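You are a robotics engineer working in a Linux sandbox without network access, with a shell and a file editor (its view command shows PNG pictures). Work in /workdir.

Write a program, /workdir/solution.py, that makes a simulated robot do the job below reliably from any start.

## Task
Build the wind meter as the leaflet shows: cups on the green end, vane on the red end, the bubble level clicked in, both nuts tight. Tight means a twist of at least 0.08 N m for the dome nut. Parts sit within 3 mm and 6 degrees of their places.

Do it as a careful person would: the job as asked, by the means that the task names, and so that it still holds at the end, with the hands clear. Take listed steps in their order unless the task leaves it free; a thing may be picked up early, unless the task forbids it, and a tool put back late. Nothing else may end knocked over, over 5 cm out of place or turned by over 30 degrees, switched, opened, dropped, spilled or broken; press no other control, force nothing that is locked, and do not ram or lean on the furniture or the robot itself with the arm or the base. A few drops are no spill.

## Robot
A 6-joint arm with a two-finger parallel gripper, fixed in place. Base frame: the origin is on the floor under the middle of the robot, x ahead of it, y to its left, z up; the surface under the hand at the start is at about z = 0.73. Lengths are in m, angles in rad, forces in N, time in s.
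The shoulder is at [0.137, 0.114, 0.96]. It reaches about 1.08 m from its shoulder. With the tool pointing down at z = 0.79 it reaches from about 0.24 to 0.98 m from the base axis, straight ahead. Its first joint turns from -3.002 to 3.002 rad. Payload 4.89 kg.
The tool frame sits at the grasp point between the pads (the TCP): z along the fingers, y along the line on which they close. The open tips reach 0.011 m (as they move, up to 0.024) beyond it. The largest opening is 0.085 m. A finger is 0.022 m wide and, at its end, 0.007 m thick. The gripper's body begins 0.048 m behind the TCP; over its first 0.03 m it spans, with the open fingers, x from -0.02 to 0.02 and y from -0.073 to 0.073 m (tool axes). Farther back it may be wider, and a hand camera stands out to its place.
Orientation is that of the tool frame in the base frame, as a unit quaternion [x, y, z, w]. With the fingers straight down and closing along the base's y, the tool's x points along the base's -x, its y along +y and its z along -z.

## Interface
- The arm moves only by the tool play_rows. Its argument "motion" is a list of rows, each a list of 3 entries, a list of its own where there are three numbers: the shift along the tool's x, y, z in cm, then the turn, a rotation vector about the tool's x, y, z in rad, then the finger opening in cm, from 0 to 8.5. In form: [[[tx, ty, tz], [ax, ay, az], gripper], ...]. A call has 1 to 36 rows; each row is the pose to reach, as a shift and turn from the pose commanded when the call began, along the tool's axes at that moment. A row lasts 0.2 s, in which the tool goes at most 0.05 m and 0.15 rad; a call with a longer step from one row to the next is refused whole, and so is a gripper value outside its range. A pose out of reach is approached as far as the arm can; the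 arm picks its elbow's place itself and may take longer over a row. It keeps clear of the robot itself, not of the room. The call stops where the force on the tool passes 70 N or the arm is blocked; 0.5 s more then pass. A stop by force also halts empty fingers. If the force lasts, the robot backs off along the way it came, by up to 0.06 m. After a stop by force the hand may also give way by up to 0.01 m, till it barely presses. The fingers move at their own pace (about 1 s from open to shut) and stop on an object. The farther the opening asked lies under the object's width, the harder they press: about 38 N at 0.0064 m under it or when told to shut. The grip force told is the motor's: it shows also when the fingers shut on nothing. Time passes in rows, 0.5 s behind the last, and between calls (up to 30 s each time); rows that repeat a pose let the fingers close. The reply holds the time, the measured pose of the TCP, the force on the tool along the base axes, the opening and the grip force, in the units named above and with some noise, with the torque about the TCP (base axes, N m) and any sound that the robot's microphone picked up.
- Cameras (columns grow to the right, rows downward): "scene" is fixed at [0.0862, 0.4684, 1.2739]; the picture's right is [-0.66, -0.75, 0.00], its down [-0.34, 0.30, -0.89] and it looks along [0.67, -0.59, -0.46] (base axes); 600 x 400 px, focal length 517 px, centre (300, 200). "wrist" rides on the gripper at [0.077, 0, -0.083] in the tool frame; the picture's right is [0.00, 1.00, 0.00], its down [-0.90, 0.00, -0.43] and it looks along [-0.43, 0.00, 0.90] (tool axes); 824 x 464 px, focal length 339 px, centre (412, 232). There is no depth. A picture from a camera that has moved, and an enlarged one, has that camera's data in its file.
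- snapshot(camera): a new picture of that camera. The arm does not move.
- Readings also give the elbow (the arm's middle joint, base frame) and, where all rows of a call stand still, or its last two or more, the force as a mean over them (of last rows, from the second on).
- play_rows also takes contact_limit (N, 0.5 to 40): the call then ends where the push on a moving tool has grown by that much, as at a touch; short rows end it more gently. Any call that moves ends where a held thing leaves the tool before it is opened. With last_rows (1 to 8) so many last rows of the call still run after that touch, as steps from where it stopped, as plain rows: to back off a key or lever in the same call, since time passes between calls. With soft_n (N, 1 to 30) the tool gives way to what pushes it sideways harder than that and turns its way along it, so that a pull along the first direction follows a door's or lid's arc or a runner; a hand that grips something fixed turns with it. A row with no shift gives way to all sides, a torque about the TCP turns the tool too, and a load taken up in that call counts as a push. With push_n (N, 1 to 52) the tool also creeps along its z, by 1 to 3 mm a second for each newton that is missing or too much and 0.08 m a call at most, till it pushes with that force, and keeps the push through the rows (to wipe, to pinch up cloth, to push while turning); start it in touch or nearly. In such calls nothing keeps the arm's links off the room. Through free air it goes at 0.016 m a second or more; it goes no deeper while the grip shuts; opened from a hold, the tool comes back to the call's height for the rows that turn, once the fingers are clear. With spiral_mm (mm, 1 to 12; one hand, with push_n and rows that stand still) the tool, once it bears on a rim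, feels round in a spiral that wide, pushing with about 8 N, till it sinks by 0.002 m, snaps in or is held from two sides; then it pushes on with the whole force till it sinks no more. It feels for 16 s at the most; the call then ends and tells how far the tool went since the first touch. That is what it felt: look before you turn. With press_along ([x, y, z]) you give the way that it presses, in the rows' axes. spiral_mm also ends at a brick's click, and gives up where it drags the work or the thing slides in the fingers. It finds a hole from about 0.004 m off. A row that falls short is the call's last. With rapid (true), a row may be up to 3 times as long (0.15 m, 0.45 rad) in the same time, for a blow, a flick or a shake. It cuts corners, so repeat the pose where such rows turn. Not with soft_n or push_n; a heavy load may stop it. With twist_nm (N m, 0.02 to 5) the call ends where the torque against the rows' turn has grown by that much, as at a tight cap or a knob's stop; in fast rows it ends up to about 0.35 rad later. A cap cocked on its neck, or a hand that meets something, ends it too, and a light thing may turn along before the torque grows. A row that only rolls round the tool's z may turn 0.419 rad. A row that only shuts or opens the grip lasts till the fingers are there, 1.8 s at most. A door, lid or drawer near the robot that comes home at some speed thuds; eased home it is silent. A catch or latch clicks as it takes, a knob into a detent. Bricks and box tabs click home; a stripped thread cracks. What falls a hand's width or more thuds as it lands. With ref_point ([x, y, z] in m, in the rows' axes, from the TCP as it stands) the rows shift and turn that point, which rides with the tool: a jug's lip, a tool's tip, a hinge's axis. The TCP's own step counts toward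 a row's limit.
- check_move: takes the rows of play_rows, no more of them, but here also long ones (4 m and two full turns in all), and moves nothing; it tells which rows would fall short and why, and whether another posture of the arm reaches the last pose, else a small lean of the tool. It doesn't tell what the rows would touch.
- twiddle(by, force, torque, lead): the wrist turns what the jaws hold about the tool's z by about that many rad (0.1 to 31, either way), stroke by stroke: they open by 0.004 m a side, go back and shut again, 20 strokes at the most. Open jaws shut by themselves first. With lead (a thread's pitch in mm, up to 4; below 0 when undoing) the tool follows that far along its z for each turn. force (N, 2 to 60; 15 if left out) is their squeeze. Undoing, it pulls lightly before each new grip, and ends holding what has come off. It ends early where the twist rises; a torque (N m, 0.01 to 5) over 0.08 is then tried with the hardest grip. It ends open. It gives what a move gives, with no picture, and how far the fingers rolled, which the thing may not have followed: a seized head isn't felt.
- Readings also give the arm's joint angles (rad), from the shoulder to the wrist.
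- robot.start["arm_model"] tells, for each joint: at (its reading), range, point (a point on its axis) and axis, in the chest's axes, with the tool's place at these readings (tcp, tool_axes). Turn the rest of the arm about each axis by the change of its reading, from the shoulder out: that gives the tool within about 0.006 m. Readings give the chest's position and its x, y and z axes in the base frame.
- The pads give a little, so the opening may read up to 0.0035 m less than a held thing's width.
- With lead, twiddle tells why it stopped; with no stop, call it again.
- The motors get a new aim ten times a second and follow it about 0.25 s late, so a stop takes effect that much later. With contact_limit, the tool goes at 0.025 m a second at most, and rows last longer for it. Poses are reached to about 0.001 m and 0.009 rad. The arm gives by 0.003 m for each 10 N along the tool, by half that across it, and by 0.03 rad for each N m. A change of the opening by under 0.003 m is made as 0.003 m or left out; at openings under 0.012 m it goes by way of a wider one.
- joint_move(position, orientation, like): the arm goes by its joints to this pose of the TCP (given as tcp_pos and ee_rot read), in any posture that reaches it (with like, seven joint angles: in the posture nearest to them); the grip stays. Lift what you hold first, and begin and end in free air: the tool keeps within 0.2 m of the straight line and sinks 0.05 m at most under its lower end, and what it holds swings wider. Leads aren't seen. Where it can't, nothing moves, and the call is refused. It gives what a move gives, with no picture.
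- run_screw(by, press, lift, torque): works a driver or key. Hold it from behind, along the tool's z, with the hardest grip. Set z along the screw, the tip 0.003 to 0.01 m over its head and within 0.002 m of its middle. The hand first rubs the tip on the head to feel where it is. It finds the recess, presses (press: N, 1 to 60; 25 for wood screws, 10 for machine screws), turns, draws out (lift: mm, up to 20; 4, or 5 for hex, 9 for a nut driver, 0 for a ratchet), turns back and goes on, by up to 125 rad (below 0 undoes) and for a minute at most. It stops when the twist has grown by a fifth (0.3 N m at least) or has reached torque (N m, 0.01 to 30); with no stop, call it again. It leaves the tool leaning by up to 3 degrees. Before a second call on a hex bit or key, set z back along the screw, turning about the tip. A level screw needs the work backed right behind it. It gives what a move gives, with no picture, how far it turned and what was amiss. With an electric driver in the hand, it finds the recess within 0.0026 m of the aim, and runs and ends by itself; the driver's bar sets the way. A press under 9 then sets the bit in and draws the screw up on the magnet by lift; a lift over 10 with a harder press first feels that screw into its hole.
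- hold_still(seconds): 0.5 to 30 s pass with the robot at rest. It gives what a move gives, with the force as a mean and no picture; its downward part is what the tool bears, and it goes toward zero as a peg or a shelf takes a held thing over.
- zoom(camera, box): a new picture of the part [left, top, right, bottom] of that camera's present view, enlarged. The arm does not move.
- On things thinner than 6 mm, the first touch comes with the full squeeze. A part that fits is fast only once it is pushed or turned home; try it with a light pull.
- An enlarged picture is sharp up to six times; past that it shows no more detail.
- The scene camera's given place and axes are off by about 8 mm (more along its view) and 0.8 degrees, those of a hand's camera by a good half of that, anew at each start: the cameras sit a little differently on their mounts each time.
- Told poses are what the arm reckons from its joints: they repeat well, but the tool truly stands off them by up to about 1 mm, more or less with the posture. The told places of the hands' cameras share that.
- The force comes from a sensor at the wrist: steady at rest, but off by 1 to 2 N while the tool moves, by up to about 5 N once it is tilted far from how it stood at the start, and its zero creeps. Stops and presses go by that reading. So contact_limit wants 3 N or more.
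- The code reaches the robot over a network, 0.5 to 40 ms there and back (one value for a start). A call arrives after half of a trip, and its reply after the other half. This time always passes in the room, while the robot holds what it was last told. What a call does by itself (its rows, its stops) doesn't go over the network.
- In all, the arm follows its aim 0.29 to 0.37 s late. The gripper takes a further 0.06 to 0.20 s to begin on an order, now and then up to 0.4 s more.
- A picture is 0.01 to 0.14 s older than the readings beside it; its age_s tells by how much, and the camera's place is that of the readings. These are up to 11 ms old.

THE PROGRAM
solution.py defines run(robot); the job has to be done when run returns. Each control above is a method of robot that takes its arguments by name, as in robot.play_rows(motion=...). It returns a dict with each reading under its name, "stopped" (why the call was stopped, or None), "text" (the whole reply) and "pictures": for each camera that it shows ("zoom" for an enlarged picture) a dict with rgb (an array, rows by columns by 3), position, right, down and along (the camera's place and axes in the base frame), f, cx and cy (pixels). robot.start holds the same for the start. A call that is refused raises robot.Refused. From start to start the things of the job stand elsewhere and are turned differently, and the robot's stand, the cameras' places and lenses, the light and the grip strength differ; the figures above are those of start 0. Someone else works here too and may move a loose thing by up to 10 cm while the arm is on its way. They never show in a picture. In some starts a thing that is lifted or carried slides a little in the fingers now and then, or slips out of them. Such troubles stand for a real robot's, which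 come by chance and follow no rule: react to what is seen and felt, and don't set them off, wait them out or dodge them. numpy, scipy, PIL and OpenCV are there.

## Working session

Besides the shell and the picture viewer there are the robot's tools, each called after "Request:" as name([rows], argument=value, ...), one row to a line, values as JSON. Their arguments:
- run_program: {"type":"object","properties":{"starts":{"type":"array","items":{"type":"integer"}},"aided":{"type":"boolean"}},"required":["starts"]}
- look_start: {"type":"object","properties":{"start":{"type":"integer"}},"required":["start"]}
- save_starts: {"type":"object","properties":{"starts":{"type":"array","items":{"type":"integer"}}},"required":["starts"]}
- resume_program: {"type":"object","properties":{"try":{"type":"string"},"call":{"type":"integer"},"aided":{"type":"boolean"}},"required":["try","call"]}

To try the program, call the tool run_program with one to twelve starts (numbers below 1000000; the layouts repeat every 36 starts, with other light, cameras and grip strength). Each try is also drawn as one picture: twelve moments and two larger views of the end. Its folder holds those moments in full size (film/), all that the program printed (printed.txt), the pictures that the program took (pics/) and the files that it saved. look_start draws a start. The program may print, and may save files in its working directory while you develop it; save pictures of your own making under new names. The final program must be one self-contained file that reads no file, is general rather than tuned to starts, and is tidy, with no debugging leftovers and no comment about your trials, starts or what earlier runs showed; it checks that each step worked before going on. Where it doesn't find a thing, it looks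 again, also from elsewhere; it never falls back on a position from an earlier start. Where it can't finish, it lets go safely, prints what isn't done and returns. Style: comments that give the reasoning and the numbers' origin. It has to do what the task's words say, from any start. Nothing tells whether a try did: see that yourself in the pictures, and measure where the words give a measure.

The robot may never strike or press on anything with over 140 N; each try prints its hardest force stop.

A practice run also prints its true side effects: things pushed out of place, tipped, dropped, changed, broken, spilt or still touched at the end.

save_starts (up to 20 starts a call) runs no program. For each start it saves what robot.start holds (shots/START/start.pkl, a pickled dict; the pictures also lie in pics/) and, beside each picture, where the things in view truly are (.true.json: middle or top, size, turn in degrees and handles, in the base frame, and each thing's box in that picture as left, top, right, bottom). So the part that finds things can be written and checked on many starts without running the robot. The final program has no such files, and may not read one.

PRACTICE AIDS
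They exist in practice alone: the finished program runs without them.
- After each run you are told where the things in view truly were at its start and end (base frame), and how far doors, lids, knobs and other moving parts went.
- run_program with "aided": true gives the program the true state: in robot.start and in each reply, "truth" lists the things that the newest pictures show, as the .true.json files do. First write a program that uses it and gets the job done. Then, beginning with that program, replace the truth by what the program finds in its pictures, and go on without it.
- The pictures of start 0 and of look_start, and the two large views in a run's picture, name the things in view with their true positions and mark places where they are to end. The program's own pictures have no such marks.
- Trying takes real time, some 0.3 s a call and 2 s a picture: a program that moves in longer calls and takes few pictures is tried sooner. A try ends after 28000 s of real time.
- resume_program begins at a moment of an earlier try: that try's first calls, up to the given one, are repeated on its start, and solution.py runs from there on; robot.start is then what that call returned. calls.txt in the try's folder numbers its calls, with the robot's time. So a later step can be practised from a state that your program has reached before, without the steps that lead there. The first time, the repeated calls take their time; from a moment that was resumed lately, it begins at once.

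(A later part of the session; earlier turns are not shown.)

```bash
cd /workdir/dev; cat p7_hand.py p8_job.py
```

```text
# ----------------------------------------------------------------------------------------
# Handling: taking parts, checking them in the hand, pushing them home, putting them down
# ----------------------------------------------------------------------------------------

FIXTURES = [CROSS_ARM, CUP_RACK, VANE_RACK, LEAFLET]
PARTS = [LEVEL, SPEED_SENSOR, DIRECTION_SENSOR, TALL_HOUSING, SHORT_HOUSING, BEARING, BEARING,
         CUP_HUB, VANE_HUB, CUP, CUP, CUP, TAIL, POINTER, NUT, NUT]
HUBS = (CUP_HUB, VANE_HUB)
PEGGED = (CUP, TAIL, POINTER)

# How a round part is held, in mm: its width there, and how far the tips stay over its underside.
HOLDS = {LEVEL: (20, 5.5), SPEED_SENSOR: (27, 1.8), DIRECTION_SENSOR: (27, 1.8), TALL_HOUSING: (27, 25),
         SHORT_HOUSING: (38, 3), BEARING: (18.8, 0), CUP_HUB: (42, 3), VANE_HUB: (42, 3), NUT: (24, 2.5)}
PLAY = 10 * MM      # the fingers open this much wider than a part
SQUEEZE = 7 * MM    # and shut this much narrower, which gives their full force
YAWS = np.arange(-180, 180, 15) * DEG
LEANS = np.array([0, 10, -10, 20, -20, 30, -30, 40, -40]) * DEG


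class Grip:
    """The hand's pose in a part's frame, the part's width there, and how unwelcome the grip is.

    With a roll, the pads come at a stem askew and roll it square as they shut.
    """

    def __init__(self, hand, width, cost, roll=0.0):
        self.hand, self.width, self.cost, self.roll = hand, width, cost, turn(roll * X)

    def on(self, part):
        return part.place @ self.roll @ self.hand


def pads_on(height, yaw, lean, width, low_corner=12 * MM):
    """The hand with the lowest point of its tips at a height. Leaning, it holds near that corner."""
    along = low_corner * np.sin(np.clip(lean, -30 * DEG, 30 * DEG))
    height += (PAD_HALF - abs(along)) * abs(np.sin(lean))
    return shift(height * Z) @ pointing_down(yaw, lean) @ shift([-along, 0, -tip_reach(width)])


def round_grips(shape):
    width, tips = np.array(HOLDS[shape]) * MM
    return [Grip(pads_on(tips, yaw, lean, width), width, 6 * abs(lean)) for lean in LEANS for yaw in YAWS]


def stem_grips(shape):
    """Grips with the pads flat on the stem. At yaw 0 the camera is on the peg's side and sees it.

    A part that stands in its rack or hub is held just outside the peg's head, with the tips
    level with the stem's underside. One that lies is held from the side, outside the hub's rim.
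    """
    width, middle = 2 * STEM_HALF, (13 if shape is POINTER else 16) * MM
    grips = [Grip(shift(middle * X) @ pads_on(-2.3 * MM, yaw, 0, width), width, yaw + 12 * abs(roll), roll)
             for yaw in (0, np.pi) for roll in LEANS[:5]]
    return grips + [Grip(shift((middle + 6 * MM) * X) @ turn(side * X) @ pads_on(-depth, yaw, lean, width, 0), width,
                         2 + yaw + 12 * abs(roll) + 3 * abs(lean) + (5 * MM - depth) / MM, roll)
                    for side in (-90 * DEG, 90 * DEG) for roll in LEANS[:5] for lean in 1.2 * LEANS[:7]
                    for depth in (5 * MM, 3 * MM) for yaw in (0, np.pi)]


def squared(place):
    """A stem's place in the tool frame once the pads have shut on it: flat between them, and centred."""
    face = place[:3, 1 + (abs(place[1, 2]) > abs(place[1, 1]))]
    normal = np.cross(face * np.sign(face[1]), Y)
    pivot = apply(place, -(place[0, 3] / place[0, 0]) * X)
    return shift(pivot * (1, 0, 1)) @ turn(unit(normal) * np.arcsin(length(normal))) @ shift(-pivot) @ place


def way_out(hand):
    """The most nearly upward way that runs along the pads."""
    return unit(Z - hand[2, 1] * hand[:3, 1])


class Hands(Bench):
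    def __init__(self, robot):
        super().__init__(robot)
        self.home = None    # where the held part was taken from
        self.bias = SAME    # of the look at the held part

    def choose_grip(self, part, grips, seats=(), travel=0.0, spared=()):
        """The grip and the number of the seat that leave most room at both ends of the carry.

        seats holds pairs of a place for the part and how unwelcome that is; the spared things
        do not count there. Without seats only the taking counts. Gives None if nothing fits.
        """
        stands = [t for t in self.all(BEARING_STAND) if length((t.middle - part.middle)[:2]) < 8 * MM]
        here, there = self.space(part, *stands, loaded=False), self.space(part, *spared, loaded=False)
        floor = part.points[:, 2].min() if part.shape in PEGGED else 0
        known, best = {}, (-np.inf, None)

        def merit(space, hand, width, heights, floor=0):
            """Room in mm, up to 5, less a little for a wrist that is wound up."""
            key = tuple(np.round(hand[:3].ravel(), 4) + 0.0)
            if key not in known:
                flipped = is_sideways(hand)
                joints = self.arm.solve(hand, flipped)
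                room = -1 if joints is None else min(
                    space.gap(shift(height * (Z if flipped else way_out(hand))) @ hand, width + PLAY, flipped, floor)
                    for height in heights)
                known[key] = -np.inf if room < 0.5 * MM else min(room / MM, 5) - 0.5 * abs(joints[5]) - 3 * flipped * abs(np.cos(joints[4]))
            return known[key]

        for grip in sorted(grips, key=lambda g: g.cost):
            if 10 - grip.cost < best[0]:
                break
            hand = grip.on(part)
            if hand[2, 2] > -0.6:
                continue
            # The last 1.5 mm are gone by feel, so a touch there does no harm.
            total = merit(here, hand, grip.width, (1.5 * MM, 0.02, 0.05), floor) - grip.cost
            if total == -np.inf or total + 5 < best[0] or hand_gap(hand, grip.width + 7 * MM, part.points) < 0.5 * MM:
                continue
            merits = [merit(there, seat @ grip.hand, grip.width, (1.5 * MM, travel / 2, travel + 0.03)) - cost
                      for seat, cost in seats] or [5]
            if total + max(merits) > best[0]:
                best = total + max(merits), (grip, int(np.argmax(merits)))
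        if best[1]: print("   grip", round(best[0], 1), show(best[1][0].hand), best[1][1])    #DEV
        return best[1]

    def inspect(self, part, near):
        """Fix a part's place by two close looks from different sides."""
        shape, views, before = part.shape, [], part.place
        if shape in PEGGED:
            for slant in (0, 40 * DEG):
                points = np.r_[part.points + 8 * MM, part.points - 8 * MM]
                views.append(self.look_at([part], points, near, slant, views, 0.5 * slant * part.place[:3, 0], 0.16))
            place, met = max((search(views, shape, part.place @ turn(roll * X), slack(4, [12, 5, 4]))
                              for roll in np.array([0, -25, 25]) * DEG), key=lambda found: found[1])
        else:
            turns, place = 10 * DEG if shape in HUBS else 0.0, part.place
            for slant in (0, 30 * DEG):
                views.append(self.look_at([part], apply(place, shape.skin), near, slant, views))
                place, met = locate(views[-1:], shape, place, 5 * MM, turns)
                if met < 0.3:
                    break
            place, met = fit(views, shape, place, slack([3, 3, 2], [0.01, 0.01, 3 if turns else 0.01]))
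        print("   seen", shape.name, round(met, 2), show(place), "moved", show(inverse(before) @ place)); tile("seen", views, shape, place)    #DEV
        if met < 0.4:
            raise Trouble(f"the {shape.name} is not where it was")
        part.place = place

    def take(self, part, grip):
        arm, hand, name = self.arm, grip.on(part), part.shape.name
        above = shift(30 * MM * way_out(hand)) @ hand
        self.go(above, grip.width + PLAY)
        arm.move(blend(hand, above, 0.5), step=15 * MM)
        if arm.feel(hand[:3, 3] - arm.aim[:3, 3], step=2.5 * MM):
            if arm.place[2, 3] > hand[2, 3] + 2.5 * MM:
                arm.move(above)
                raise Trouble(f"the fingers met something at the {name}")
            arm.move(raised(arm.place, 1 * MM))
        arm.grip(grip.width - SQUEEZE)
        print("   took", round(arm.width * 1e3, 1), arm.force, show(inverse(hand) @ arm.place))    #DEV
        if not grip.width - 3.5 * MM < arm.width < grip.width + (1.2 if part.shape in PEGGED else 2.5) * MM:
            arm.grip(grip.width + PLAY)
            arm.move(above)
            raise Trouble(f"the fingers missed the {name}")
        self.things.remove(part)
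        self.held, self.home, arm.loaded = part, part.place, True
        part.place = inverse(arm.place) @ part.place
        if part.shape in PEGGED:
            part.place = squared(part.place)
        # The part still stands on its ground, so its height is sure. A fit that leaves the
        # height free errs by as much now as it will later, when the part may have slid.
        arm.move(rest=2)
        view = self.look(apply(arm.place, part.points))
        sure = self.fit_held(view, settled=True)
        print("   gripped", show(inverse(part.place) @ sure))    #DEV
        part.place = sure
        self.bias = inverse(self.fit_held(view)) @ sure
        print("   bias", show(self.bias))    #DEV
        arm.move(above, step=10 * MM)

    def fit_held(self, view, settled=False):
        shape, place = self.held.shape, view.hand @ self.held.place
        if shape in PEGGED:
            # The pads leave a stem free only to slide and to turn in their own plane.
            closing = np.abs(self.held.place[1, :3]).round()
            upward = np.abs(place[2, :3]).round()
            shifts = 0.4 * closing + (1 - closing) * (np.where(upward, 0.15, 1) if settled else 1.2)
            place, met = fit([view], shape, place, slack(shifts, 0.2 + closing), 1.2 * MM if settled else 2.5 * MM)
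        else:
            rise = 0.15 if settled else 4
            places = spread(place, (shift, X, 2 * MM, 0.5 * MM), (shift, Y, 2 * MM, 0.5 * MM), (shift, Z, rise * MM, 0.5 * MM))
            place = places[rate_places([view], shape, places, 0.5 * MM).argmax()]
            place, met = fit([view], shape, place, slack([2, 2, rise], [0.3, 0.3, 2 if shape in HUBS else 0.01]))
        tile("held %.2f" % met, [view], shape, place)    #DEV
        return inverse(view.hand) @ place

    def check_held(self):
        """See how the part sits between the fingers now."""
        arm, part = self.arm, self.held
        if not arm.holding:
            raise Trouble(f"the {part.shape.name} is not in the hand")
        place = self.fit_held(self.look(apply(arm.place, part.points))) @ self.bias
        print("   in hand", show(inverse(part.place) @ place), round(arm.width * 1e3, 1))    #DEV
        part.place = place

    def hand_for(self, place):
        return place @ inverse(self.held.place)

    def let_go(self, *ways):
        """Open the fingers, and draw them away along the ways, one after the other."""
        arm, part = self.arm, self.held
        part.place = arm.place @ part.place
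        self.things.append(part)
        self.held, arm.loaded = None, False
        arm.grip(arm.width + PLAY)
        arm.move(*(shift(way) @ arm.aim for way in np.cumsum(ways, 0)), step=20 * MM)

    def set_down(self, place):
        arm = self.arm
        self.go(self.hand_for(raised(place, 25 * MM)))
        arm.move(self.hand_for(raised(place, 14 * MM)))
        arm.feel(-24 * MM * Z, step=1.5 * MM)
        self.let_go(35 * MM * way_out(arm.aim))
# ----------------------------------------------------------------------------------------
# The job
# ----------------------------------------------------------------------------------------

class End:
    """One end of the cross arm: its shaft and what has been put on it."""

    def __init__(self, offset, top, hub, sockets):
        self.offset, self.top, self.hub, self.sockets = offset, top, hub, sockets
        self.angles = [angle for _, angle in sockets]
        self.tip = None         # where the shaft's tip is
        self.measured = False   # whether the tip's height has been seen too
        self.parts = []

    @property
    def rotor(self):
        """The hub and what stands in its sockets."""
        return [part for part in self.parts if part.shape is self.hub or part.shape in PEGGED]

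    def seat(self, height):
        return shift(self.tip + (height - self.top) * Z)


ASIDE = [np.zeros(3)] + [radius * MM * level_way(angle * DEG) for radius, first in ((0.7, 0), (1.4, 45)) for angle in first + np.array([0, 180, 90, 270])]


def socket_at(angle):
    """A part's place in a hub's frame."""
    return turn(angle * Z) @ shift([SOCKET_RADIUS, 0, HUB_FACE + STEM_HALF])


def about(point, angle):
    return shift(point) @ turn(angle * Z) @ shift(-point)


class Job(Hands):
    def __init__(self, robot):
        super().__init__(robot)
        self.green = End(GREEN, 135.6 * MM, CUP_HUB, [(CUP, angle * DEG) for angle in (0, 120, 240)])
        self.red = End(RED, 113.6 * MM, VANE_HUB, [(TAIL, np.pi), (POINTER, 0.0)])
        self.fitted = []

    @property
    def loose(self):
        return [thing for thing in self.things if thing.shape in PARTS and thing not in self.fitted]

    @property
    def cross_arm(self):
        return self.all(CROSS_ARM)[0]

    # Keeping track

    def take_stock(self, views):
        plan = self.plan_of(views)
        self.things = take_stock(plan, FIXTURES, [])
        if not self.all(CROSS_ARM):
            raise Trouble("the cross arm is not in sight")
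        self.things += take_stock(plan, PARTS, self.things)
        self.things += [Thing(BEARING_STAND, raised(t.place, -ORIGIN_HEIGHT[BEARING])) for t in self.all(BEARING)]
        for end in (self.green, self.red):
            end.tip = apply(self.cross_arm.place @ end.offset, end.top * Z)
        print("   stock", len(self.things), [(t.shape.name[:9], round(t.score, 2)) for t in self.things if getattr(t, "score", 1) < 0.45])    #DEV

    def prepare(self):
        views = self.first_survey()
        self.take_stock(views)
        for bearing in sorted(self.all(BEARING), key=lambda thing: length(thing.middle - self.arm.base)):
            if self.calibrate_on(bearing, views):
                break
        else:
            raise Trouble("the camera could not be squared up")
        self.take_stock(views)

    def survey_again(self, slant=0.0):
        views = self.overview(slant)
        for found in take_stock(self.plan_of(views), [CROSS_ARM], []):
            if length(found.points - self.cross_arm.points).max() > 4 * MM:
                self.move_assembly(found.place @ inverse(self.cross_arm.place))
        kept = [thing for thing in self.things if thing not in self.loose]
        wanted = list(PARTS)
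        for thing in self.fitted + [self.held] * bool(self.held):
            wanted.remove(thing.shape)
        plan = self.plan_of(views, [self.cross_arm] + self.fitted)
        self.things = kept + take_stock(plan, wanted, [t for t in kept if t.shape is not BEARING_STAND])
        print("   again", len(self.loose), "of", len(wanted), [(t.shape.name[:9], round(t.score, 2)) for t in self.loose if t.score < 0.45])    #DEV
< truncated lines 301-304 >
...ing.place = change @ thing.place
        for end in (self.green, self.red):
            end.tip = apply(change, end.tip)

    def note_tip(self, end, tip):
        for part in end.parts:
            part.place = shift(tip - end.tip) @ part.place
        end.tip = tip
        middle = (self.green.tip + self.red.tip) / 2
        self.cross_arm.place = shift([*middle[:2], MAT_TOP]) @ turn(heading(self.red.tip - self.green.tip) * Z)

    def find_tip(self, end, near):
        """Look at a shaft's tip: twice, unless its height is known."""
        for _ in range(2):
            place, views = shift(end.tip), []
            points = apply(place, SHAFT_TIP.skin[SHAFT_TIP.skin[:, 2] > -9 * MM])
            for slant in (0,) if end.measured else (30 * DEG, 0):
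                views.append(self.look_at([self.cross_arm] + end.parts, points, near, slant, views, distance=0.14))
                views[-1].covers = end.rotor[:1]
                place, met = locate(views[-1:], SHAFT_TIP, place, 7 * MM)
                place, met = locate(views[-1:], SHAFT_TIP, place, 2 * MM)
            place, met = fit(views, SHAFT_TIP, place, slack([3, 3, 0.1 if end.measured else 2], 0.01))
            print("   tip", round(met, 2), show(place)[:3], "moved", (place[:3, 3] - end.tip) / MM); tile("tip", views, SHAFT_TIP, place)    #DEV
            if met > 0.5:
                end.measured = True
                return self.note_tip(end, place[:3, 3])
            self.survey_again()
        raise Trouble("the tip of a shaft is not in sight")

    def find_rotor(self, end, near):
        """Look from two sides at a hub, which may have turned on its shaft."""
        hub = end.rotor[0]
        members = [(part.shape, inverse(hub.place) @ part.place) for part in end.parts if part in end.rotor or part.shape is NUT]
        shape = assembled("rotor", members + [(SHAFT_TIP, inverse(hub.place) @ shift(end.tip))])
        place, views = hub.place, []
        for slant in (35 * DEG, 0):
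            views.append(self.look_at([self.cross_arm] + end.parts, apply(place, 1.4 * (hub.shape.skin - 11 * MM * Z) + 11 * MM * Z), near, slant, views))
            place, met = locate(views[-1:], shape, place, 4 * MM, 24 * DEG)
        place, met = fit(views, shape, place, slack(2, [0.2, 0.2, 3]))
        print("   rotor", round(met, 2), show(place), "moved", show(inverse(hub.place) @ place)); tile("rotor", views, hub.shape, place)    #DEV
        if met < 0.35:
            raise Trouble(f"the {hub.shape.name} is not where it was")
        self.note_tip(end, end.tip + (place[:3, 3] - hub.place[:3, 3]) * (1, 1, 0))
        self.note_turn(end, heading(place[:3, 0]) - heading(hub.place[:3, 0]))

    def note_turn(self, end, angle):
        for part in end.rotor:
            part.place = about(end.tip, angle) @ part.place

    def next_part(self, shape):
        """The loose part of a shape that has most room round it."""
        found = [thing for thing in self.loose if thing.shape is shape]
        if not found:
            raise Trouble(f"the {shape.name} is not in sight")
        return max(found, key=lambda part: self.space(part).tree.query(part.middle)[0])

    # Putting parts together

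    def push(self, height, hardest, end=None, until=None):
        """Push down, 2.5 mm or about 5 N at a time, until the tool is at a height or stalls near it.

        The cross arm starts to tip at 9 N on an end, 65 mm outside its foot. Aiming inward
        holds it up by its shaft. Gives how far short the tool is, and whether the sound was heard.
        """
        arm = self.arm
        arm.move(rest=2)
        start, zero, force, inward, heard = arm.aim, arm.force[2], 0.0, np.zeros(3), False
        sag = start[2, 3] - arm.place[2, 3]
        for depth in np.arange(1, 40) * 2.5 * MM:
            before = arm.place[2, 3]
            if end:
                inward = unit((self.cross_arm.middle - end.tip) * (1, 1, 0)) * max(force - 6, 0) * 65 * MM / (before - MAT_TOP - 20 * MM)
            stopped = arm.move(shift(inward / STIFFNESS - depth * Z) @ start, step=5 * MM, rest=2)
            force, short = arm.force[2] - zero, arm.place[2, 3] - height
            heard = until is not None and until in arm.text
            print("      push %.1f" % (short / MM), arm.force, (arm.place[:2, 3] - start[:2, 3]) / MM, arm.width)    #DEV
            stalled = before - arm.place[2, 3] < 0.6 * MM and force > 8
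            if stopped or heard or force > hardest or short < -3 * MM or (stalled and short < 0):
                break
        arm.move(shift((arm.place[2, 3] + sag - start[2, 3] + 0.5 * MM) * Z) @ start, step=5 * MM, rest=1)
        return short, heard

    def press_with_tips(self, top, opening, clear, hardest, end, until=None):
        """Push on a part with the fingertips, from clear above top, whose y is the line to close on."""
        arm = self.arm
        hands = [top @ pads_on(0, yaw, lean, opening, 0) for lean in LEANS[:3] / 2 for yaw in (0, np.pi)]
        hands = [hand for hand in hands if arm.solve(raised(hand, clear + 5 * MM)) is not None]
        if not hands:
            raise Trouble("there is no room to press")
        hand = min(hands, key=lambda h: length(turn_vector(inverse(arm.aim) @ h)) + 1000 * h[2, 2])
        self.go(raised(hand, clear + 5 * MM), opening)
        arm.settle(raised(hand, clear))
        arm.feel(-(clear + 2 * MM) * Z, step=2 * MM)
        print("   tips touch", (arm.place[2, 3] - hand[2, 3]) / MM, arm.width)    #DEV
        result = self.push(hand[2, 3], hardest, end, until)
        for _ in range(2):      # the robot stops once where both tips leave the part
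            if not arm.move(raised(hand, clear + 5 * MM), step=10 * MM):
                break
        return result

    def fetch_round(self, shape, end, height, yaws=YAWS):
        """Take a round part and hold it over its shaft, or over the level's seat. Gives its seat."""
        part = self.next_part(shape)
        ends = [end] if end else [self.green, self.red]
        travel = end.top - height if end else 4 * MM
        def seat_at(yaw):
            return shift(np.mean([e.seat(height)[:3, 3] for e in ends], 0)) @ turn(yaw * Z)
        choice = self.choose_grip(part, round_grips(shape), [(seat_at(yaw), 0) for yaw in yaws], travel)
        if choice is None:
            raise Trouble(f"there is no room to hold the {shape.name}")
        grip, number = choice
        self.inspect(part, raised(part.place @ grip.hand, 0.04))
        self.take(part, grip)
        for one in ends:
            self.find_tip(one, raised(seat_at(yaws[number]) @ grip.hand, travel + 0.02))
        seat = seat_at(yaws[number])
        self.go(self.hand_for(raised(seat, travel + 15 * MM)))
        self.check_held()
        self.arm.settle(self.hand_for(raised(seat, travel + 3 * MM)))
        return seat, travel

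    def note_fitted(self, part, seat, end):
        part.place = seat
        self.fitted.append(part)
        if end:
            end.parts.append(part)

    def state(self, what, seat):    #DEV
        self.arm.move(rest=2); print("  ", what, show(inverse(seat) @ self.arm.place @ self.held.place), self.arm.force)    #DEV

    def fit_level(self):
        seat, travel = self.fetch_round(LEVEL, None, BEAM_TOP)
        part = self.held
        self.push(self.hand_for(seat)[2, 3], 40, None, 'snap')
        self.state("end", seat)    #DEV
        self.let_go(25 * MM * Z)
        self.note_fitted(part, seat, None)

    def lower(self, seat, stages, near):
        """Lower the held part by feel until it is near its seat; where it catches, try just beside.

        stages holds heights over the seat, each with the length of the rows that lead to it.
        """
        arm, hand = self.arm, self.hand_for(seat)
        for aside in ASIDE:
            if any(aside):
                arm.move(shift(aside) @ raised(hand, height + 2 * MM), rest=1)
            for level, step in stages:
                way = hand[2, 3] + level - arm.aim[2, 3]
                if way < -step and arm.feel(way * Z, step=step):
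                    break
            height = arm.place[2, 3] - hand[2, 3]
            self.state("lowered", seat)    #DEV
            if height < near:
                break
        return height

    def slide_on(self, shape, end, height, yaws=YAWS):
        seat, travel = self.fetch_round(shape, end, height, yaws)
        part, lead = self.held, {TALL_HOUSING: 46, SHORT_HOUSING: 24}.get(shape, 4) * MM
        stages = ((travel - lead + 9 * MM, 3 * MM), (travel - lead - 11 * MM, 1.5 * MM), (6 * MM, 3 * MM), (-5 * MM, 1 * MM))
        short = self.lower(seat, stages, 4 * MM)
        if short > 4 * MM:
            self.push(self.hand_for(seat)[2, 3], 25, end)
            self.state("pushed", seat)    #DEV
        self.let_go((travel + 15 * MM) * Z)
        self.note_fitted(part, seat, end)

    def fit_bearing(self, end, height):
        arm = self.arm
        seat, travel = self.fetch_round(BEARING, end, height)
        part = self.held
        arm.move(rest=2); print("   free", arm.force)
        arm.feel(-7 * MM * Z); self.state("touch", seat)
        self.push(self.hand_for(raised(seat, travel - 2 * MM))[2, 3], 8, end); self.state("eased", seat)
        for _ in range(3):
            arm.move(raised(arm.aim, 1 * MM)); self.state("pulled", seat)
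        arm.move(raised(arm.aim, -3 * MM))
        self.push(self.hand_for(raised(seat, 8 * MM))[2, 3], 40, end)
        self.state("end", seat)    #DEV
        view = self.look(apply(shift(end.tip), BEARING.skin * 2))
        places = spread(raised(seat, 20 * MM), (shift, Z, 22 * MM, 0.5 * MM), (shift, X, 2 * MM, 0.5 * MM), (shift, Y, 2 * MM, 0.5 * MM))
        best = places[rate_places([view], BEARING, places, 0.5 * MM).argmax()]
        print("   bearing seen at", show(inverse(seat) @ best)); tile("bearing", [view], BEARING, best)
        self.let_go((travel + 15 * MM) * Z)
        self.note_fitted(part, seat, end)
        top = shift(seat[:3, 3] + 6 * MM * Z) @ turn(heading(self.cross_arm.place[:3, 1]) * Z)
        print("   tips short", self.press_with_tips(top, 10 * MM, 42 * MM, 45, end))

    def turn_rotor(self, end, angle):
        """Turn a hub on its shaft by its rim. The pads sit 6 mm toward a socket, clear of the other two."""
        arm, hub, space = self.arm, end.rotor[0], self.space(*end.rotor)
        width = HOLDS[hub.shape][0] * MM
        options = []
        for socket, yaw, lean in itertools.product(end.angles, (0, np.pi), LEANS[:5]):
            hand = hub.place @ turn(socket * Z) @ shift(6 * MM * X) @ pads_on(7 * MM, yaw, lean, width, 0)
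            path = [about(hub.place[:3, 3], share * angle) @ hand for share in np.linspace(0, 1, 13)]
            joints = [arm.solve(raised(hand, 45 * MM)) for hand in path]
            if (all(j is not None for j in joints) and np.abs(np.diff(joints, axis=0)).max() < 1
                    and min(hand_gap(path[0], width + PLAY, part.points) for part in end.rotor) > 1.5 * MM
                    and min(space.gap(hand, width + PLAY) for hand in path) > 1.5 * MM):
                options.append((10 * abs(lean) + abs(joints[0][5] - arm.joints[5]), path))
        if not options:
            raise Trouble(f"the {hub.shape.name} cannot be turned")
        path = min(options, key=lambda option: option[0])[1]
        self.go(raised(path[0], 45 * MM), width + PLAY)
        arm.move(raised(path[0], 28 * MM))
        if not arm.feel(-28 * MM * Z, step=3 * MM):
            arm.grip(width - SQUEEZE)
            stopped = arm.move(*path[1:], rest=2, twist_nm=0.3)
            print("   turned", np.degrees(angle), arm.width, arm.force, stopped)    #DEV
            self.note_turn(end, heading(arm.place[:3, 1]) - heading(path[0][:3, 1]))
            arm.grip(width + PLAY)
        arm.move(raised(arm.aim, 45 * MM), step=20 * MM)

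    def fit_peg(self, shape, end):
        arm, hub = self.arm, end.rotor[0]
        part = min((t for t in self.loose if t.shape is shape), key=lambda t: t.place[2, 2])
        self.inspect(part, shift(part.middle + 60 * MM * Z) @ pointing_down(arm.bearing(part.middle)))
        options = [(socket, angle) for socket in end.sockets if socket[0] is shape for angle in np.arange(-180, 180, 15) * DEG]
        seats = [(hub.place @ socket_at(socket[1] + angle), (3 + abs(angle)) * bool(angle)) for socket, angle in options]
        # The hub may be turned first, so its parts count as seen from the socket.
        neighbours = np.concatenate([apply(inverse(socket_at(end.angles[0])) @ socket_at(angle), other.skin)
                                     for angle in end.angles[1:] for other in {hub.shape is CUP_HUB and CUP or TAIL}])
        grips = [grip for grip in stem_grips(shape) if hand_gap(grip.hand, grip.width + PLAY, neighbours) > 3 * MM]
        choice = self.choose_grip(part, grips, seats, PEG_DEPTH, end.rotor[1:])
        if choice is None:
            raise Trouble(f"there is no room to hold the {shape.name}")
        grip, (socket, angle) = choice[0], options[choice[1]]
        if angle:
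            self.turn_rotor(end, angle)
        self.take(part, grip)
        self.check_held()
        self.find_rotor(end, self.hand_for(raised(hub.place @ socket_at(socket[1]), 0.04)))
        seat = hub.place @ socket_at(socket[1])
        sideways = is_sideways(self.hand_for(seat))
        self.go(self.hand_for(raised(seat, 32 * MM)), flipped=sideways)
        self.check_held()
        arm.settle(self.hand_for(raised(seat, 15 * MM)))
        self.state("over", seat)    #DEV
        if self.lower(seat, ((-4 * MM, 1 * MM),), 7 * MM) > 2 * MM:
            self.push(self.hand_for(seat)[2, 3], 6)
            self.state("end", seat)    #DEV
        self.check_held()
        self.let_go(*([-25 * MM * arm.aim[:3, 2]] if sideways else []), 30 * MM * Z)
        end.sockets.remove(socket)
        self.note_fitted(part, seat, end)
        for _ in range(2):
            self.inspect(part, arm.aim)
            off = inverse(seat) @ part.place
            print("   sits", show(off))
            if off[2, 3] < 1.5 * MM:
                break
            self.press_with_tips(seat @ shift([4 * MM, 0, STEM_HALF]), 0, 20 * MM, 15, end)
        part.place = seat

    def fit_nut(self, end, height):
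        arm = self.arm
        seat, travel = self.fetch_round(NUT, end, height)
        part = self.held
        save_state(self)    #DEV
        arm.feel(-8 * MM * Z)
        self.state("touch", seat)    #DEV
        arm.move(raised(arm.aim, -1.5 * MM))
        self.state("pressed", seat)    #DEV
        for _ in range(7):
            r = arm.robot.twiddle(by=31, force=15, torque=0.13, lead=1); arm.note(r); arm.aim = arm.place.copy(); arm.opening = arm.width
            self.state("twiddled", seat)    #DEV
            if "twist" in r["text"] or r["stopped"]: print(r["text"]); break
        self.let_go(30 * MM * Z)
        self.note_fitted(part, seat, end)
```

```bash
cd /workdir/dev; cat d_dev.py e5.py lg.sh ed.py
```

```text
# ---- development harness ----
import pickle, time, os, re, traceback
np.set_printoptions(precision=2, suppress=True, linewidth=200)
def show(T): return np.r_[T[:3,3]*1e3,Rotation.from_matrix(T[:3,:3]).as_euler('ZYX',degrees=True)].round(1)
class Cap(BaseException): pass
MAXCALLS=1500; MAXWALL=3000; T0=time.monotonic()
class Spy:
    def __init__(s,r): s._r=r; s.start=r.start; s.Refused=r.Refused; s.n=0; s.clock=0
    def __getattr__(s,k):
        f=getattr(s._r,k)
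        def g(**kw):
            if s.n>MAXCALLS or time.monotonic()-T0>MAXWALL: print('CAP REACHED'); raise Cap()
            s.n+=1; r=f(**kw); s.clock=r.get('clock',s.clock)
            extra=[l for l in r['text'].split('\n') if l.strip() and not re.match(r'\s*(clock|tcp_pos|ee_rot|ft_|grip_w|grasp_f|joint angles|elbow|chest|mean force|zoom|picture|joints allow)',l)]
            extra=[l for l in extra if not l.startswith('stops so far')]
            if extra and k!='zoom' and VERBOSE: print('      [%d %s]'%(s.n,k),re.sub('the force on the tool changed.*?tool got','CONTACT',' | '.join(extra))[:300])
            return r
        return g
VERBOSE=True
_print=print; LOG=[]
def print(*a,**k):
    if not LOG: LOG.append(open('log.txt','w'))
    _print(*a,file=LOG[0],flush=True)
TILES=[0]
def tile(label,views,shape,place,size=330):
    TILES[0]+=1; print('      tile',TILES[0],label)
    for i,v in enumerate(views):
        im=(255*(v.rgb/255.)**.65).astype(np.uint8); uv=v.project(apply(place,v.outline(shape,place,400)[0]))
        a=v.project(apply(place,shape.skin)); lo,hi=a.min(0),a.max(0); c=(lo+hi)/2; k=size/((hi-lo).max()*1.25+10)
        M=np.array([[-k,0,size/2+k*c[0]],[0,-k,size/2+k*c[1]]]); im=cv2.warpAffine(im,M,(size,size),flags=cv2.INTER_CUBIC)
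        for x,y in np.round(uv@M[:,:2].T+M[:,2]).astype(int):
            if 0<=x<size and 0<=y<size: im[y,x]=(255,0,255)
        cv2.putText(im,'%d %s'%(TILES[0],label),(2,12),0,.42,(255,255,0)); cv2.imwrite('t%03d_%d.jpg'%(TILES[0],i),im[...,::-1],[1,93])

def save_state(job):
    """pickles the job without reference to its classes"""
    seen={}
    def enc(o):
        if isinstance(o,Shape): return ('#shape',o.name)
        if isinstance(o,Spy): return ('#robot',)
        if type(o).__name__ in globals() and type(o) is globals()[type(o).__name__] and hasattr(o,'__dict__'):
            if id(o) in seen: return ('#ref',id(o))
            seen[id(o)]=1; return ('#obj',id(o),type(o).__name__,{k:enc(v) for k,v in o.__dict__.items() if not callable(v) or isinstance(v,Spy)})
        if isinstance(o,list): return [enc(v) for v in o]
        if isinstance(o,tuple): return ('#tuple',[enc(v) for v in o])
        if isinstance(o,dict): return ('#dict',[(enc(k),enc(v)) for k,v in o.items()])
        return o
    pickle.dump(enc(job),open('state_%d.pkl'%job.arm.robot.n,'wb'))
def load_state(f,spy):
    seen={}; shapes={v.name:v for v in list(globals().values()) if isinstance(v,Shape)}
    def dec(o):
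        if isinstance(o,list): return [dec(v) for v in o]
        if isinstance(o,tuple):
            if o[0]=='#shape': return shapes[o[1]]
            if o[0]=='#robot': return spy
            if o[0]=='#ref': return seen[o[1]]
            if o[0]=='#tuple': return tuple(dec(v) for v in o[1])
            if o[0]=='#dict': return {dec(k):dec(v) for k,v in o[1]}
            x=seen[o[1]]=object.__new__(globals()[o[2]])
            for k,v in o[3].items(): setattr(x,k,dec(v))
            return x
        return o
    spy.n=int(re.findall(r'state_(\d+)',f)[0]); return dec(pickle.load(open(f,'rb')))
def resume_state(spy,pattern):
    import glob
    best=None
    for f in glob.glob('/workdir/runs/'+pattern):
        job=load_state(f,spy); d=length(job.arm.place[:3,3]-spy.start['tcp_pos'])
        if best is None or d<best[0]: best=(d,f)
    print('resumed',best); return load_state(best[1],spy)

def run(robot):
    spy=Spy(robot)
    if RESUME:
        job=resume_state(spy,RESUME)
        job.green.angles=[0,120*DEG,240*DEG]; job.red.angles=[np.pi,0]
    else: job=Job(spy); job.prepare(); job.k=0
    g,r=job.green,job.red
    def cup_yaws():
        b=job.arm.bearing(g.tip)+90*DEG
        return b+np.arange(3)*120*DEG
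    steps=[lambda:job.fit_level(),lambda:job.slide_on(SPEED_SENSOR,g,.051),lambda:job.slide_on(DIRECTION_SENSOR,r,.051),
      lambda:job.slide_on(TALL_HOUSING,g,.051),lambda:job.slide_on(SHORT_HOUSING,r,.051),lambda:job.fit_bearing(g,.098),lambda:job.fit_bearing(r,.076),
      lambda:job.slide_on(CUP_HUB,g,.104,cup_yaws()),lambda:job.slide_on(VANE_HUB,r,.082,[heading(r.tip-g.tip)]),
      lambda:job.fit_peg(TAIL,r),lambda:job.fit_peg(POINTER,r),lambda:job.fit_nut(r,.104),
      lambda:job.fit_peg(CUP,g),lambda:job.fit_peg(CUP,g),lambda:job.fit_peg(CUP,g),lambda:job.fit_nut(g,.126)]
    while job.k<len(steps):
        for k in range(3):
            print('##',job.k,'call',spy.n,'t',spy.clock); save_state(job)
            try: steps[job.k](); break
            except Trouble as e:
                print('TROUBLE',e)
                if job.held and not job.arm.holding: job.held=None; job.arm.loaded=False
                if job.held: return
                job.survey_again((0,20*DEG,-12*DEG)[k])
            except Cap: return
            except Exception: print(traceback.format_exc()); return
        job.k+=1
    job.look_at([job.cross_arm]+job.fitted,job.cross_arm.points,job.arm.aim,45*DEG,distance=.3)
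RESUME='017_*/state_*.pkl'
#!/bin/bash
# compact log: lg.sh run
head -3000 /workdir/runs/$1/log.txt | sed -E 's/stops so far: [0-9]+, the hardest at [0-9]+ N( \| )?//; s/\(the readings are from after.*//; s/np.float64//g; s/ +/ /g; s/\[ /[/g; s/ \]/]/g; s/-0\. /0 /g; s/\. / /g' | grep -vE '^ \[[0-9]+ [a-z_]+\] $' | grep -v '^ tile' | cut -c1-${2:-220}
def edit(f,*pairs):
    f='/workdir/dev/'+f; s=open(f).read()
    for a,b in zip(pairs[::2],pairs[1::2]):
        if isinstance(a,tuple):
            i=s.index(a[0]); j=len(s) if a[1] is None else s.index(a[1],i+1); s=s[:i]+b+s[j:]
        else:
            assert s.count(a)>=1,(f,a); s=s.replace(a,b)
    open(f,'w').write(s)
```

```bash
cd /workdir/dev; cat p3_see.py
```

```text
# ----------------------------------------------------------------------------------------
# Pictures, and fitting shapes to their edges
# ----------------------------------------------------------------------------------------

FAINT = 5.0     # a step in shade of this size counts as half an edge; the grain stays under it


def told_camera(picture):
    axes = np.array([picture["right"], picture["down"], picture["along"]]).T
    return pose(Rotation.from_matrix(axes).as_matrix(), picture["position"])


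class View:
    """A picture with the camera's pose and, for the hand camera, the hand's."""

    def __init__(self, picture, correction=SAME, hand=None, opening=0.0):
        self.rgb = np.asarray(picture["rgb"])
        self.told = told_camera(picture)
        self.camera = self.told @ correction
        self.hand, self.opening = hand, opening
        self.covers = []    # things that may hide a piece of what is looked at
        self.focal = picture["f"]
        self.centre = np.array([picture["cx"], picture["cy"]]) - 0.5
        self.size = np.array(self.rgb.shape[1::-1])
        # The square root spreads the dark shades, where the black parts have their edges.
        self.shades = cv2.GaussianBlur(16 * np.sqrt(self.rgb.astype(np.float32) + 6), (0, 0), 0.8)

    @property
    def eye(self):
        return self.camera[:3, 3]

    def project(self, points):
        local = apply(inverse(self.camera), points)
        return self.centre + self.focal * local[..., :2] / np.maximum(local[..., 2:], 1e-3)

    def on_plane(self, pixels, height):
        slopes = (np.asarray(pixels, float) - self.centre) / self.focal
        rays = np.concatenate([slopes, np.ones_like(slopes[..., :1])], -1) @ self.camera[:3, :3].T
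        return self.eye + rays * (height - self.eye[2]) / np.minimum(rays[..., 2:], -1e-6)

    def pixel_size(self, point):
        return length(point - self.eye) / self.focal

    def shows(self, points):
        """Which points lie in the frame and not behind the hand or a cover."""
        pixels = self.project(points)
        shown = ((pixels > 4) & (pixels < self.size - 5)).all(-1)
        if self.hand is not None:
            low, high = hand_boxes(self.opening)[:, :9]
            eye, ends = apply(inverse(self.hand), self.eye), apply(inverse(self.hand), points)
            ray = (ends - eye)[..., None, :] + 1e-9
            first, second = (low - 0.5 * MM - eye) / ray, (high + 0.5 * MM - eye) / ray
            enters, leaves = np.minimum(first, second).max(-1), np.maximum(first, second).min(-1)
            shown &= ~((enters < leaves) & (enters < 1) & (leaves > 0)).any(-1)
        for thing in self.covers:
            line = points[..., None, :] + np.arange(4)[:, None] * 5 * MM * unit(self.eye - points)[..., None, :]
            shown &= ~thing.shape.holds(apply(inverse(thing.place), line)).any(-1)
        return shown

    def outline(self, shape, place, most=500):
        """The edges of a shape that this view shows, in the shape's frame."""
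        spacing = max(5 * self.pixel_size(place[:3, 3]), shape.size / 120)
        points, ways = shape.edges(apply(inverse(place), self.eye), spacing)
        keep = np.flatnonzero(self.shows(apply(place, points)))
        # Lines that run toward the camera crowd together; one point for each spot is enough.
        spots = np.round(self.project(apply(place, points[keep])) * self.pixel_size(place[:3, 3]) / (0.6 * spacing))
        keep = keep[np.sort(np.unique(spots, axis=0, return_index=True)[1])]
        keep = keep[np.linspace(0, len(keep) - 1, min(most, len(keep))).astype(int)]
        return points[keep], ways[keep]

    def steps_across(self, points, ways, reach):
        """Look reach pixels to both sides of each point; gives where the shade steps, and how much."""
        pixels = self.project(points)
        along = unit(self.project(points + 0.1 * MM * ways) - pixels)
        normal = np.c_[along[:, 1], -along[:, 0]]
        offsets = np.arange(-reach - 2, reach + 3.0)
        grid = (pixels[:, None, None] + offsets[:, None, None] * normal[:, None, None]
                + np.linspace(-3, 3, 5)[:, None] * along[:, None, None])
        shades = cv2.remap(self.shades, grid.reshape(len(points), -1, 2).astype(np.float32), None,
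                           cv2.INTER_LINEAR, borderMode=cv2.BORDER_REPLICATE)
        shades = shades.reshape(len(points), len(offsets), 5, 3).mean(2)
        step = length(shades[:, 2:] - shades[:, :-2]) / np.sqrt(3)
        before, here, after = step[:, :-2], step[:, 1:-1], step[:, 2:]
        peak = (here >= before) & (here > after)
        vertex = 0.5 * (before - after) / np.minimum(before - 2 * here + after, -1e-6)
        return pixels, normal, offsets[2:-2] + peak * vertex, peak * here

    def edge_maps(self, shrink):
        """For eight directions, how much each spot of the shrunk picture looks like such an edge."""
        small = cv2.resize(self.shades, None, fx=1 / shrink, fy=1 / shrink, interpolation=cv2.INTER_AREA)
        right, down = (cv2.Sobel(small, cv2.CV_32F, *d) / 4 for d in ((1, 0), (0, 1)))
        steps = np.array([length(down * np.cos(a) - right * np.sin(a)) / np.sqrt(3)
                          for a in np.arange(8) * np.pi / 8], np.float32)
        steps = np.maximum(steps - np.roll(steps, 4, 0), 0)
        return np.pad(steps / (steps + 3 * FAINT), ((0, 0), (1, 1), (1, 1)))


def rate_places(views, shape, places, grain, like=None):
    """How well the shape's edges lie on edges at each of many places, which are grain apart."""
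    like = places[len(places) // 2] if like is None else like
    places = np.asarray(places)
    total = np.zeros(len(places))
    for view in views:
        points, ways = view.outline(shape, like, most=160)
        if len(points) < 8:
            continue
        shrink = max(1.0, grain / view.pixel_size(like[:3, 3]))
        maps = view.edge_maps(shrink)
        for first in range(0, len(places), 2000):
            some = places[first:first + 2000]
            pixels, ahead = (view.project(p @ some[:, :3, :3].transpose(0, 2, 1) + some[:, None, :3, 3])
                             for p in (points, points + 0.1 * MM * ways))
            way = np.arctan2(*np.moveaxis(ahead - pixels, -1, 0)[::-1])
            cell = np.clip((pixels + 0.5) / shrink + 1, 0, np.array(maps.shape[:0:-1]) - 1).astype(int)
            found = maps[np.round(way * 8 / np.pi).astype(int) % 8, cell[..., 1], cell[..., 0]]
            total[first:first + 2000] += found.mean(1) / len(views)
    return total


def spread(place, *ranges):
    """All places made by moving along (or, with an angle, about) the given axes of a place.

    Each range is (move, axis, reach, step), move being shift or turn.
    """
    places = place[None]
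    for move, axis, reach, step in ranges:
        count = round(reach / step)
        moves = np.array([move(axis * step * k) for k in range(-count, count + 1)])
        places = (places[:, None] @ moves[None]).reshape(-1, 4, 4)
    return places


def fit(views, shape, place, slack, reach=1.2 * MM, expected=None):
    """Pull a shape's edges onto the edges in the views; gives its place and the share that met one.

    slack is the spread of the place about the expected one: three shifts and three turns in
    the shape's frame. Each edge point is drawn to all steps of shade near it, the nearer and
    stronger the more, and "near" narrows from round to round.
    """
    expected = place if expected is None else expected
    stiffness = np.diag(1 / np.square(slack))
    met = 0.0
    for near in (reach, reach / 2.5, reach / 5):
        seen = []
        for view in views:
            points, ways = view.outline(shape, place)
            if len(points) >= 8:
                pixel = view.pixel_size(place[:3, 3])
                pixels = int(np.clip(near / pixel, 3, 30))
                seen.append((view, points, pixel, pixels)
                            + view.steps_across(apply(place, points), ways @ place[:3, :3].T, pixels))
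        if not seen:
            return place, 0.0
        for narrowing in np.geomspace(2, 5, 5):
            away = inverse(expected) @ place
            matrix, pull, shares = stiffness.copy(), -stiffness @ np.r_[away[:3, 3], turn_vector(away)], []
            for view, points, pixel, pixels, start, normal, offset, step in seen:
                world = apply(place, points)
                now = view.project(world)
                miss = offset - ((now - start) * normal).sum(1)[:, None]
                strength = step ** 2 / (step ** 2 + FAINT ** 2)
                draw = strength * np.sqrt(step / FAINT) * np.exp(-0.5 * (miss / max(0.7, pixels / narrowing)) ** 2)
                drawn = draw.sum(1)
                slope = np.stack([((view.project(world + 0.01 * MM * axis) - now) * normal).sum(1)
                                  for axis in place[:3, :3].T], 1) / (0.01 * MM)
                slope = np.c_[slope, np.cross(points, slope)]
                # Errors of neighbouring points are alike, so a view counts as 30 readings,
                # each good to half a pixel or, where that is finer, to the model's 0.1 mm.
                weight = drawn / (drawn + 0.2) * 30 / len(points) / max(0.5, 0.1 * MM / pixel) ** 2
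                matrix += (slope.T * weight) @ slope
                pull += (slope.T * weight) @ ((draw * miss).sum(1) / (drawn + 1e-9))
                shares.append((strength * (np.abs(miss) < max(1.0, 0.25 * MM / pixel))).max(1))
            change = np.linalg.solve(matrix, pull)
            place = place @ shift(change[:3]) @ turn(change[3:])
            met = np.concatenate(shares).mean()
    return place, met


def search(views, shape, place, slack):
    """Like fit, from farther off: scatter places, keep the best and scatter anew round them."""
    dice, pivot = np.random.default_rng(0), shift(shape.middle)
    mean, scatter, best = np.zeros(6), np.diag(np.square(slack)), place
    for grain in np.geomspace(max(slack[:3].max() / 2, 0.5 * MM), 0.5 * MM, 7):
        steps = dice.multivariate_normal(mean, scatter, 2000)
        moves = np.tile(SAME, (len(steps), 1, 1))
        moves[:, :3, :3], moves[:, :3, 3] = Rotation.from_rotvec(steps[:, 3:]).as_matrix(), steps[:, :3]
        places = place @ pivot @ moves @ inverse(pivot)
        # Where the views leave a choice, the place nearest to the expected one wins.
        rates = rate_places(views, shape, places, grain, best) - 0.002 * np.square(steps / slack).sum(1)
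        order = np.argsort(-rates)[:100]
        mean, scatter, best = steps[order].mean(0), 1.3 * np.cov(steps[order].T), places[order[0]]
    return fit(views, shape, best, slack, expected=place)


def slack(shifts, turns):
    """A spread for fit, from mm and degrees."""
    return np.r_[np.broadcast_to(shifts, 3) * MM, np.broadcast_to(turns, 3) * DEG]
```

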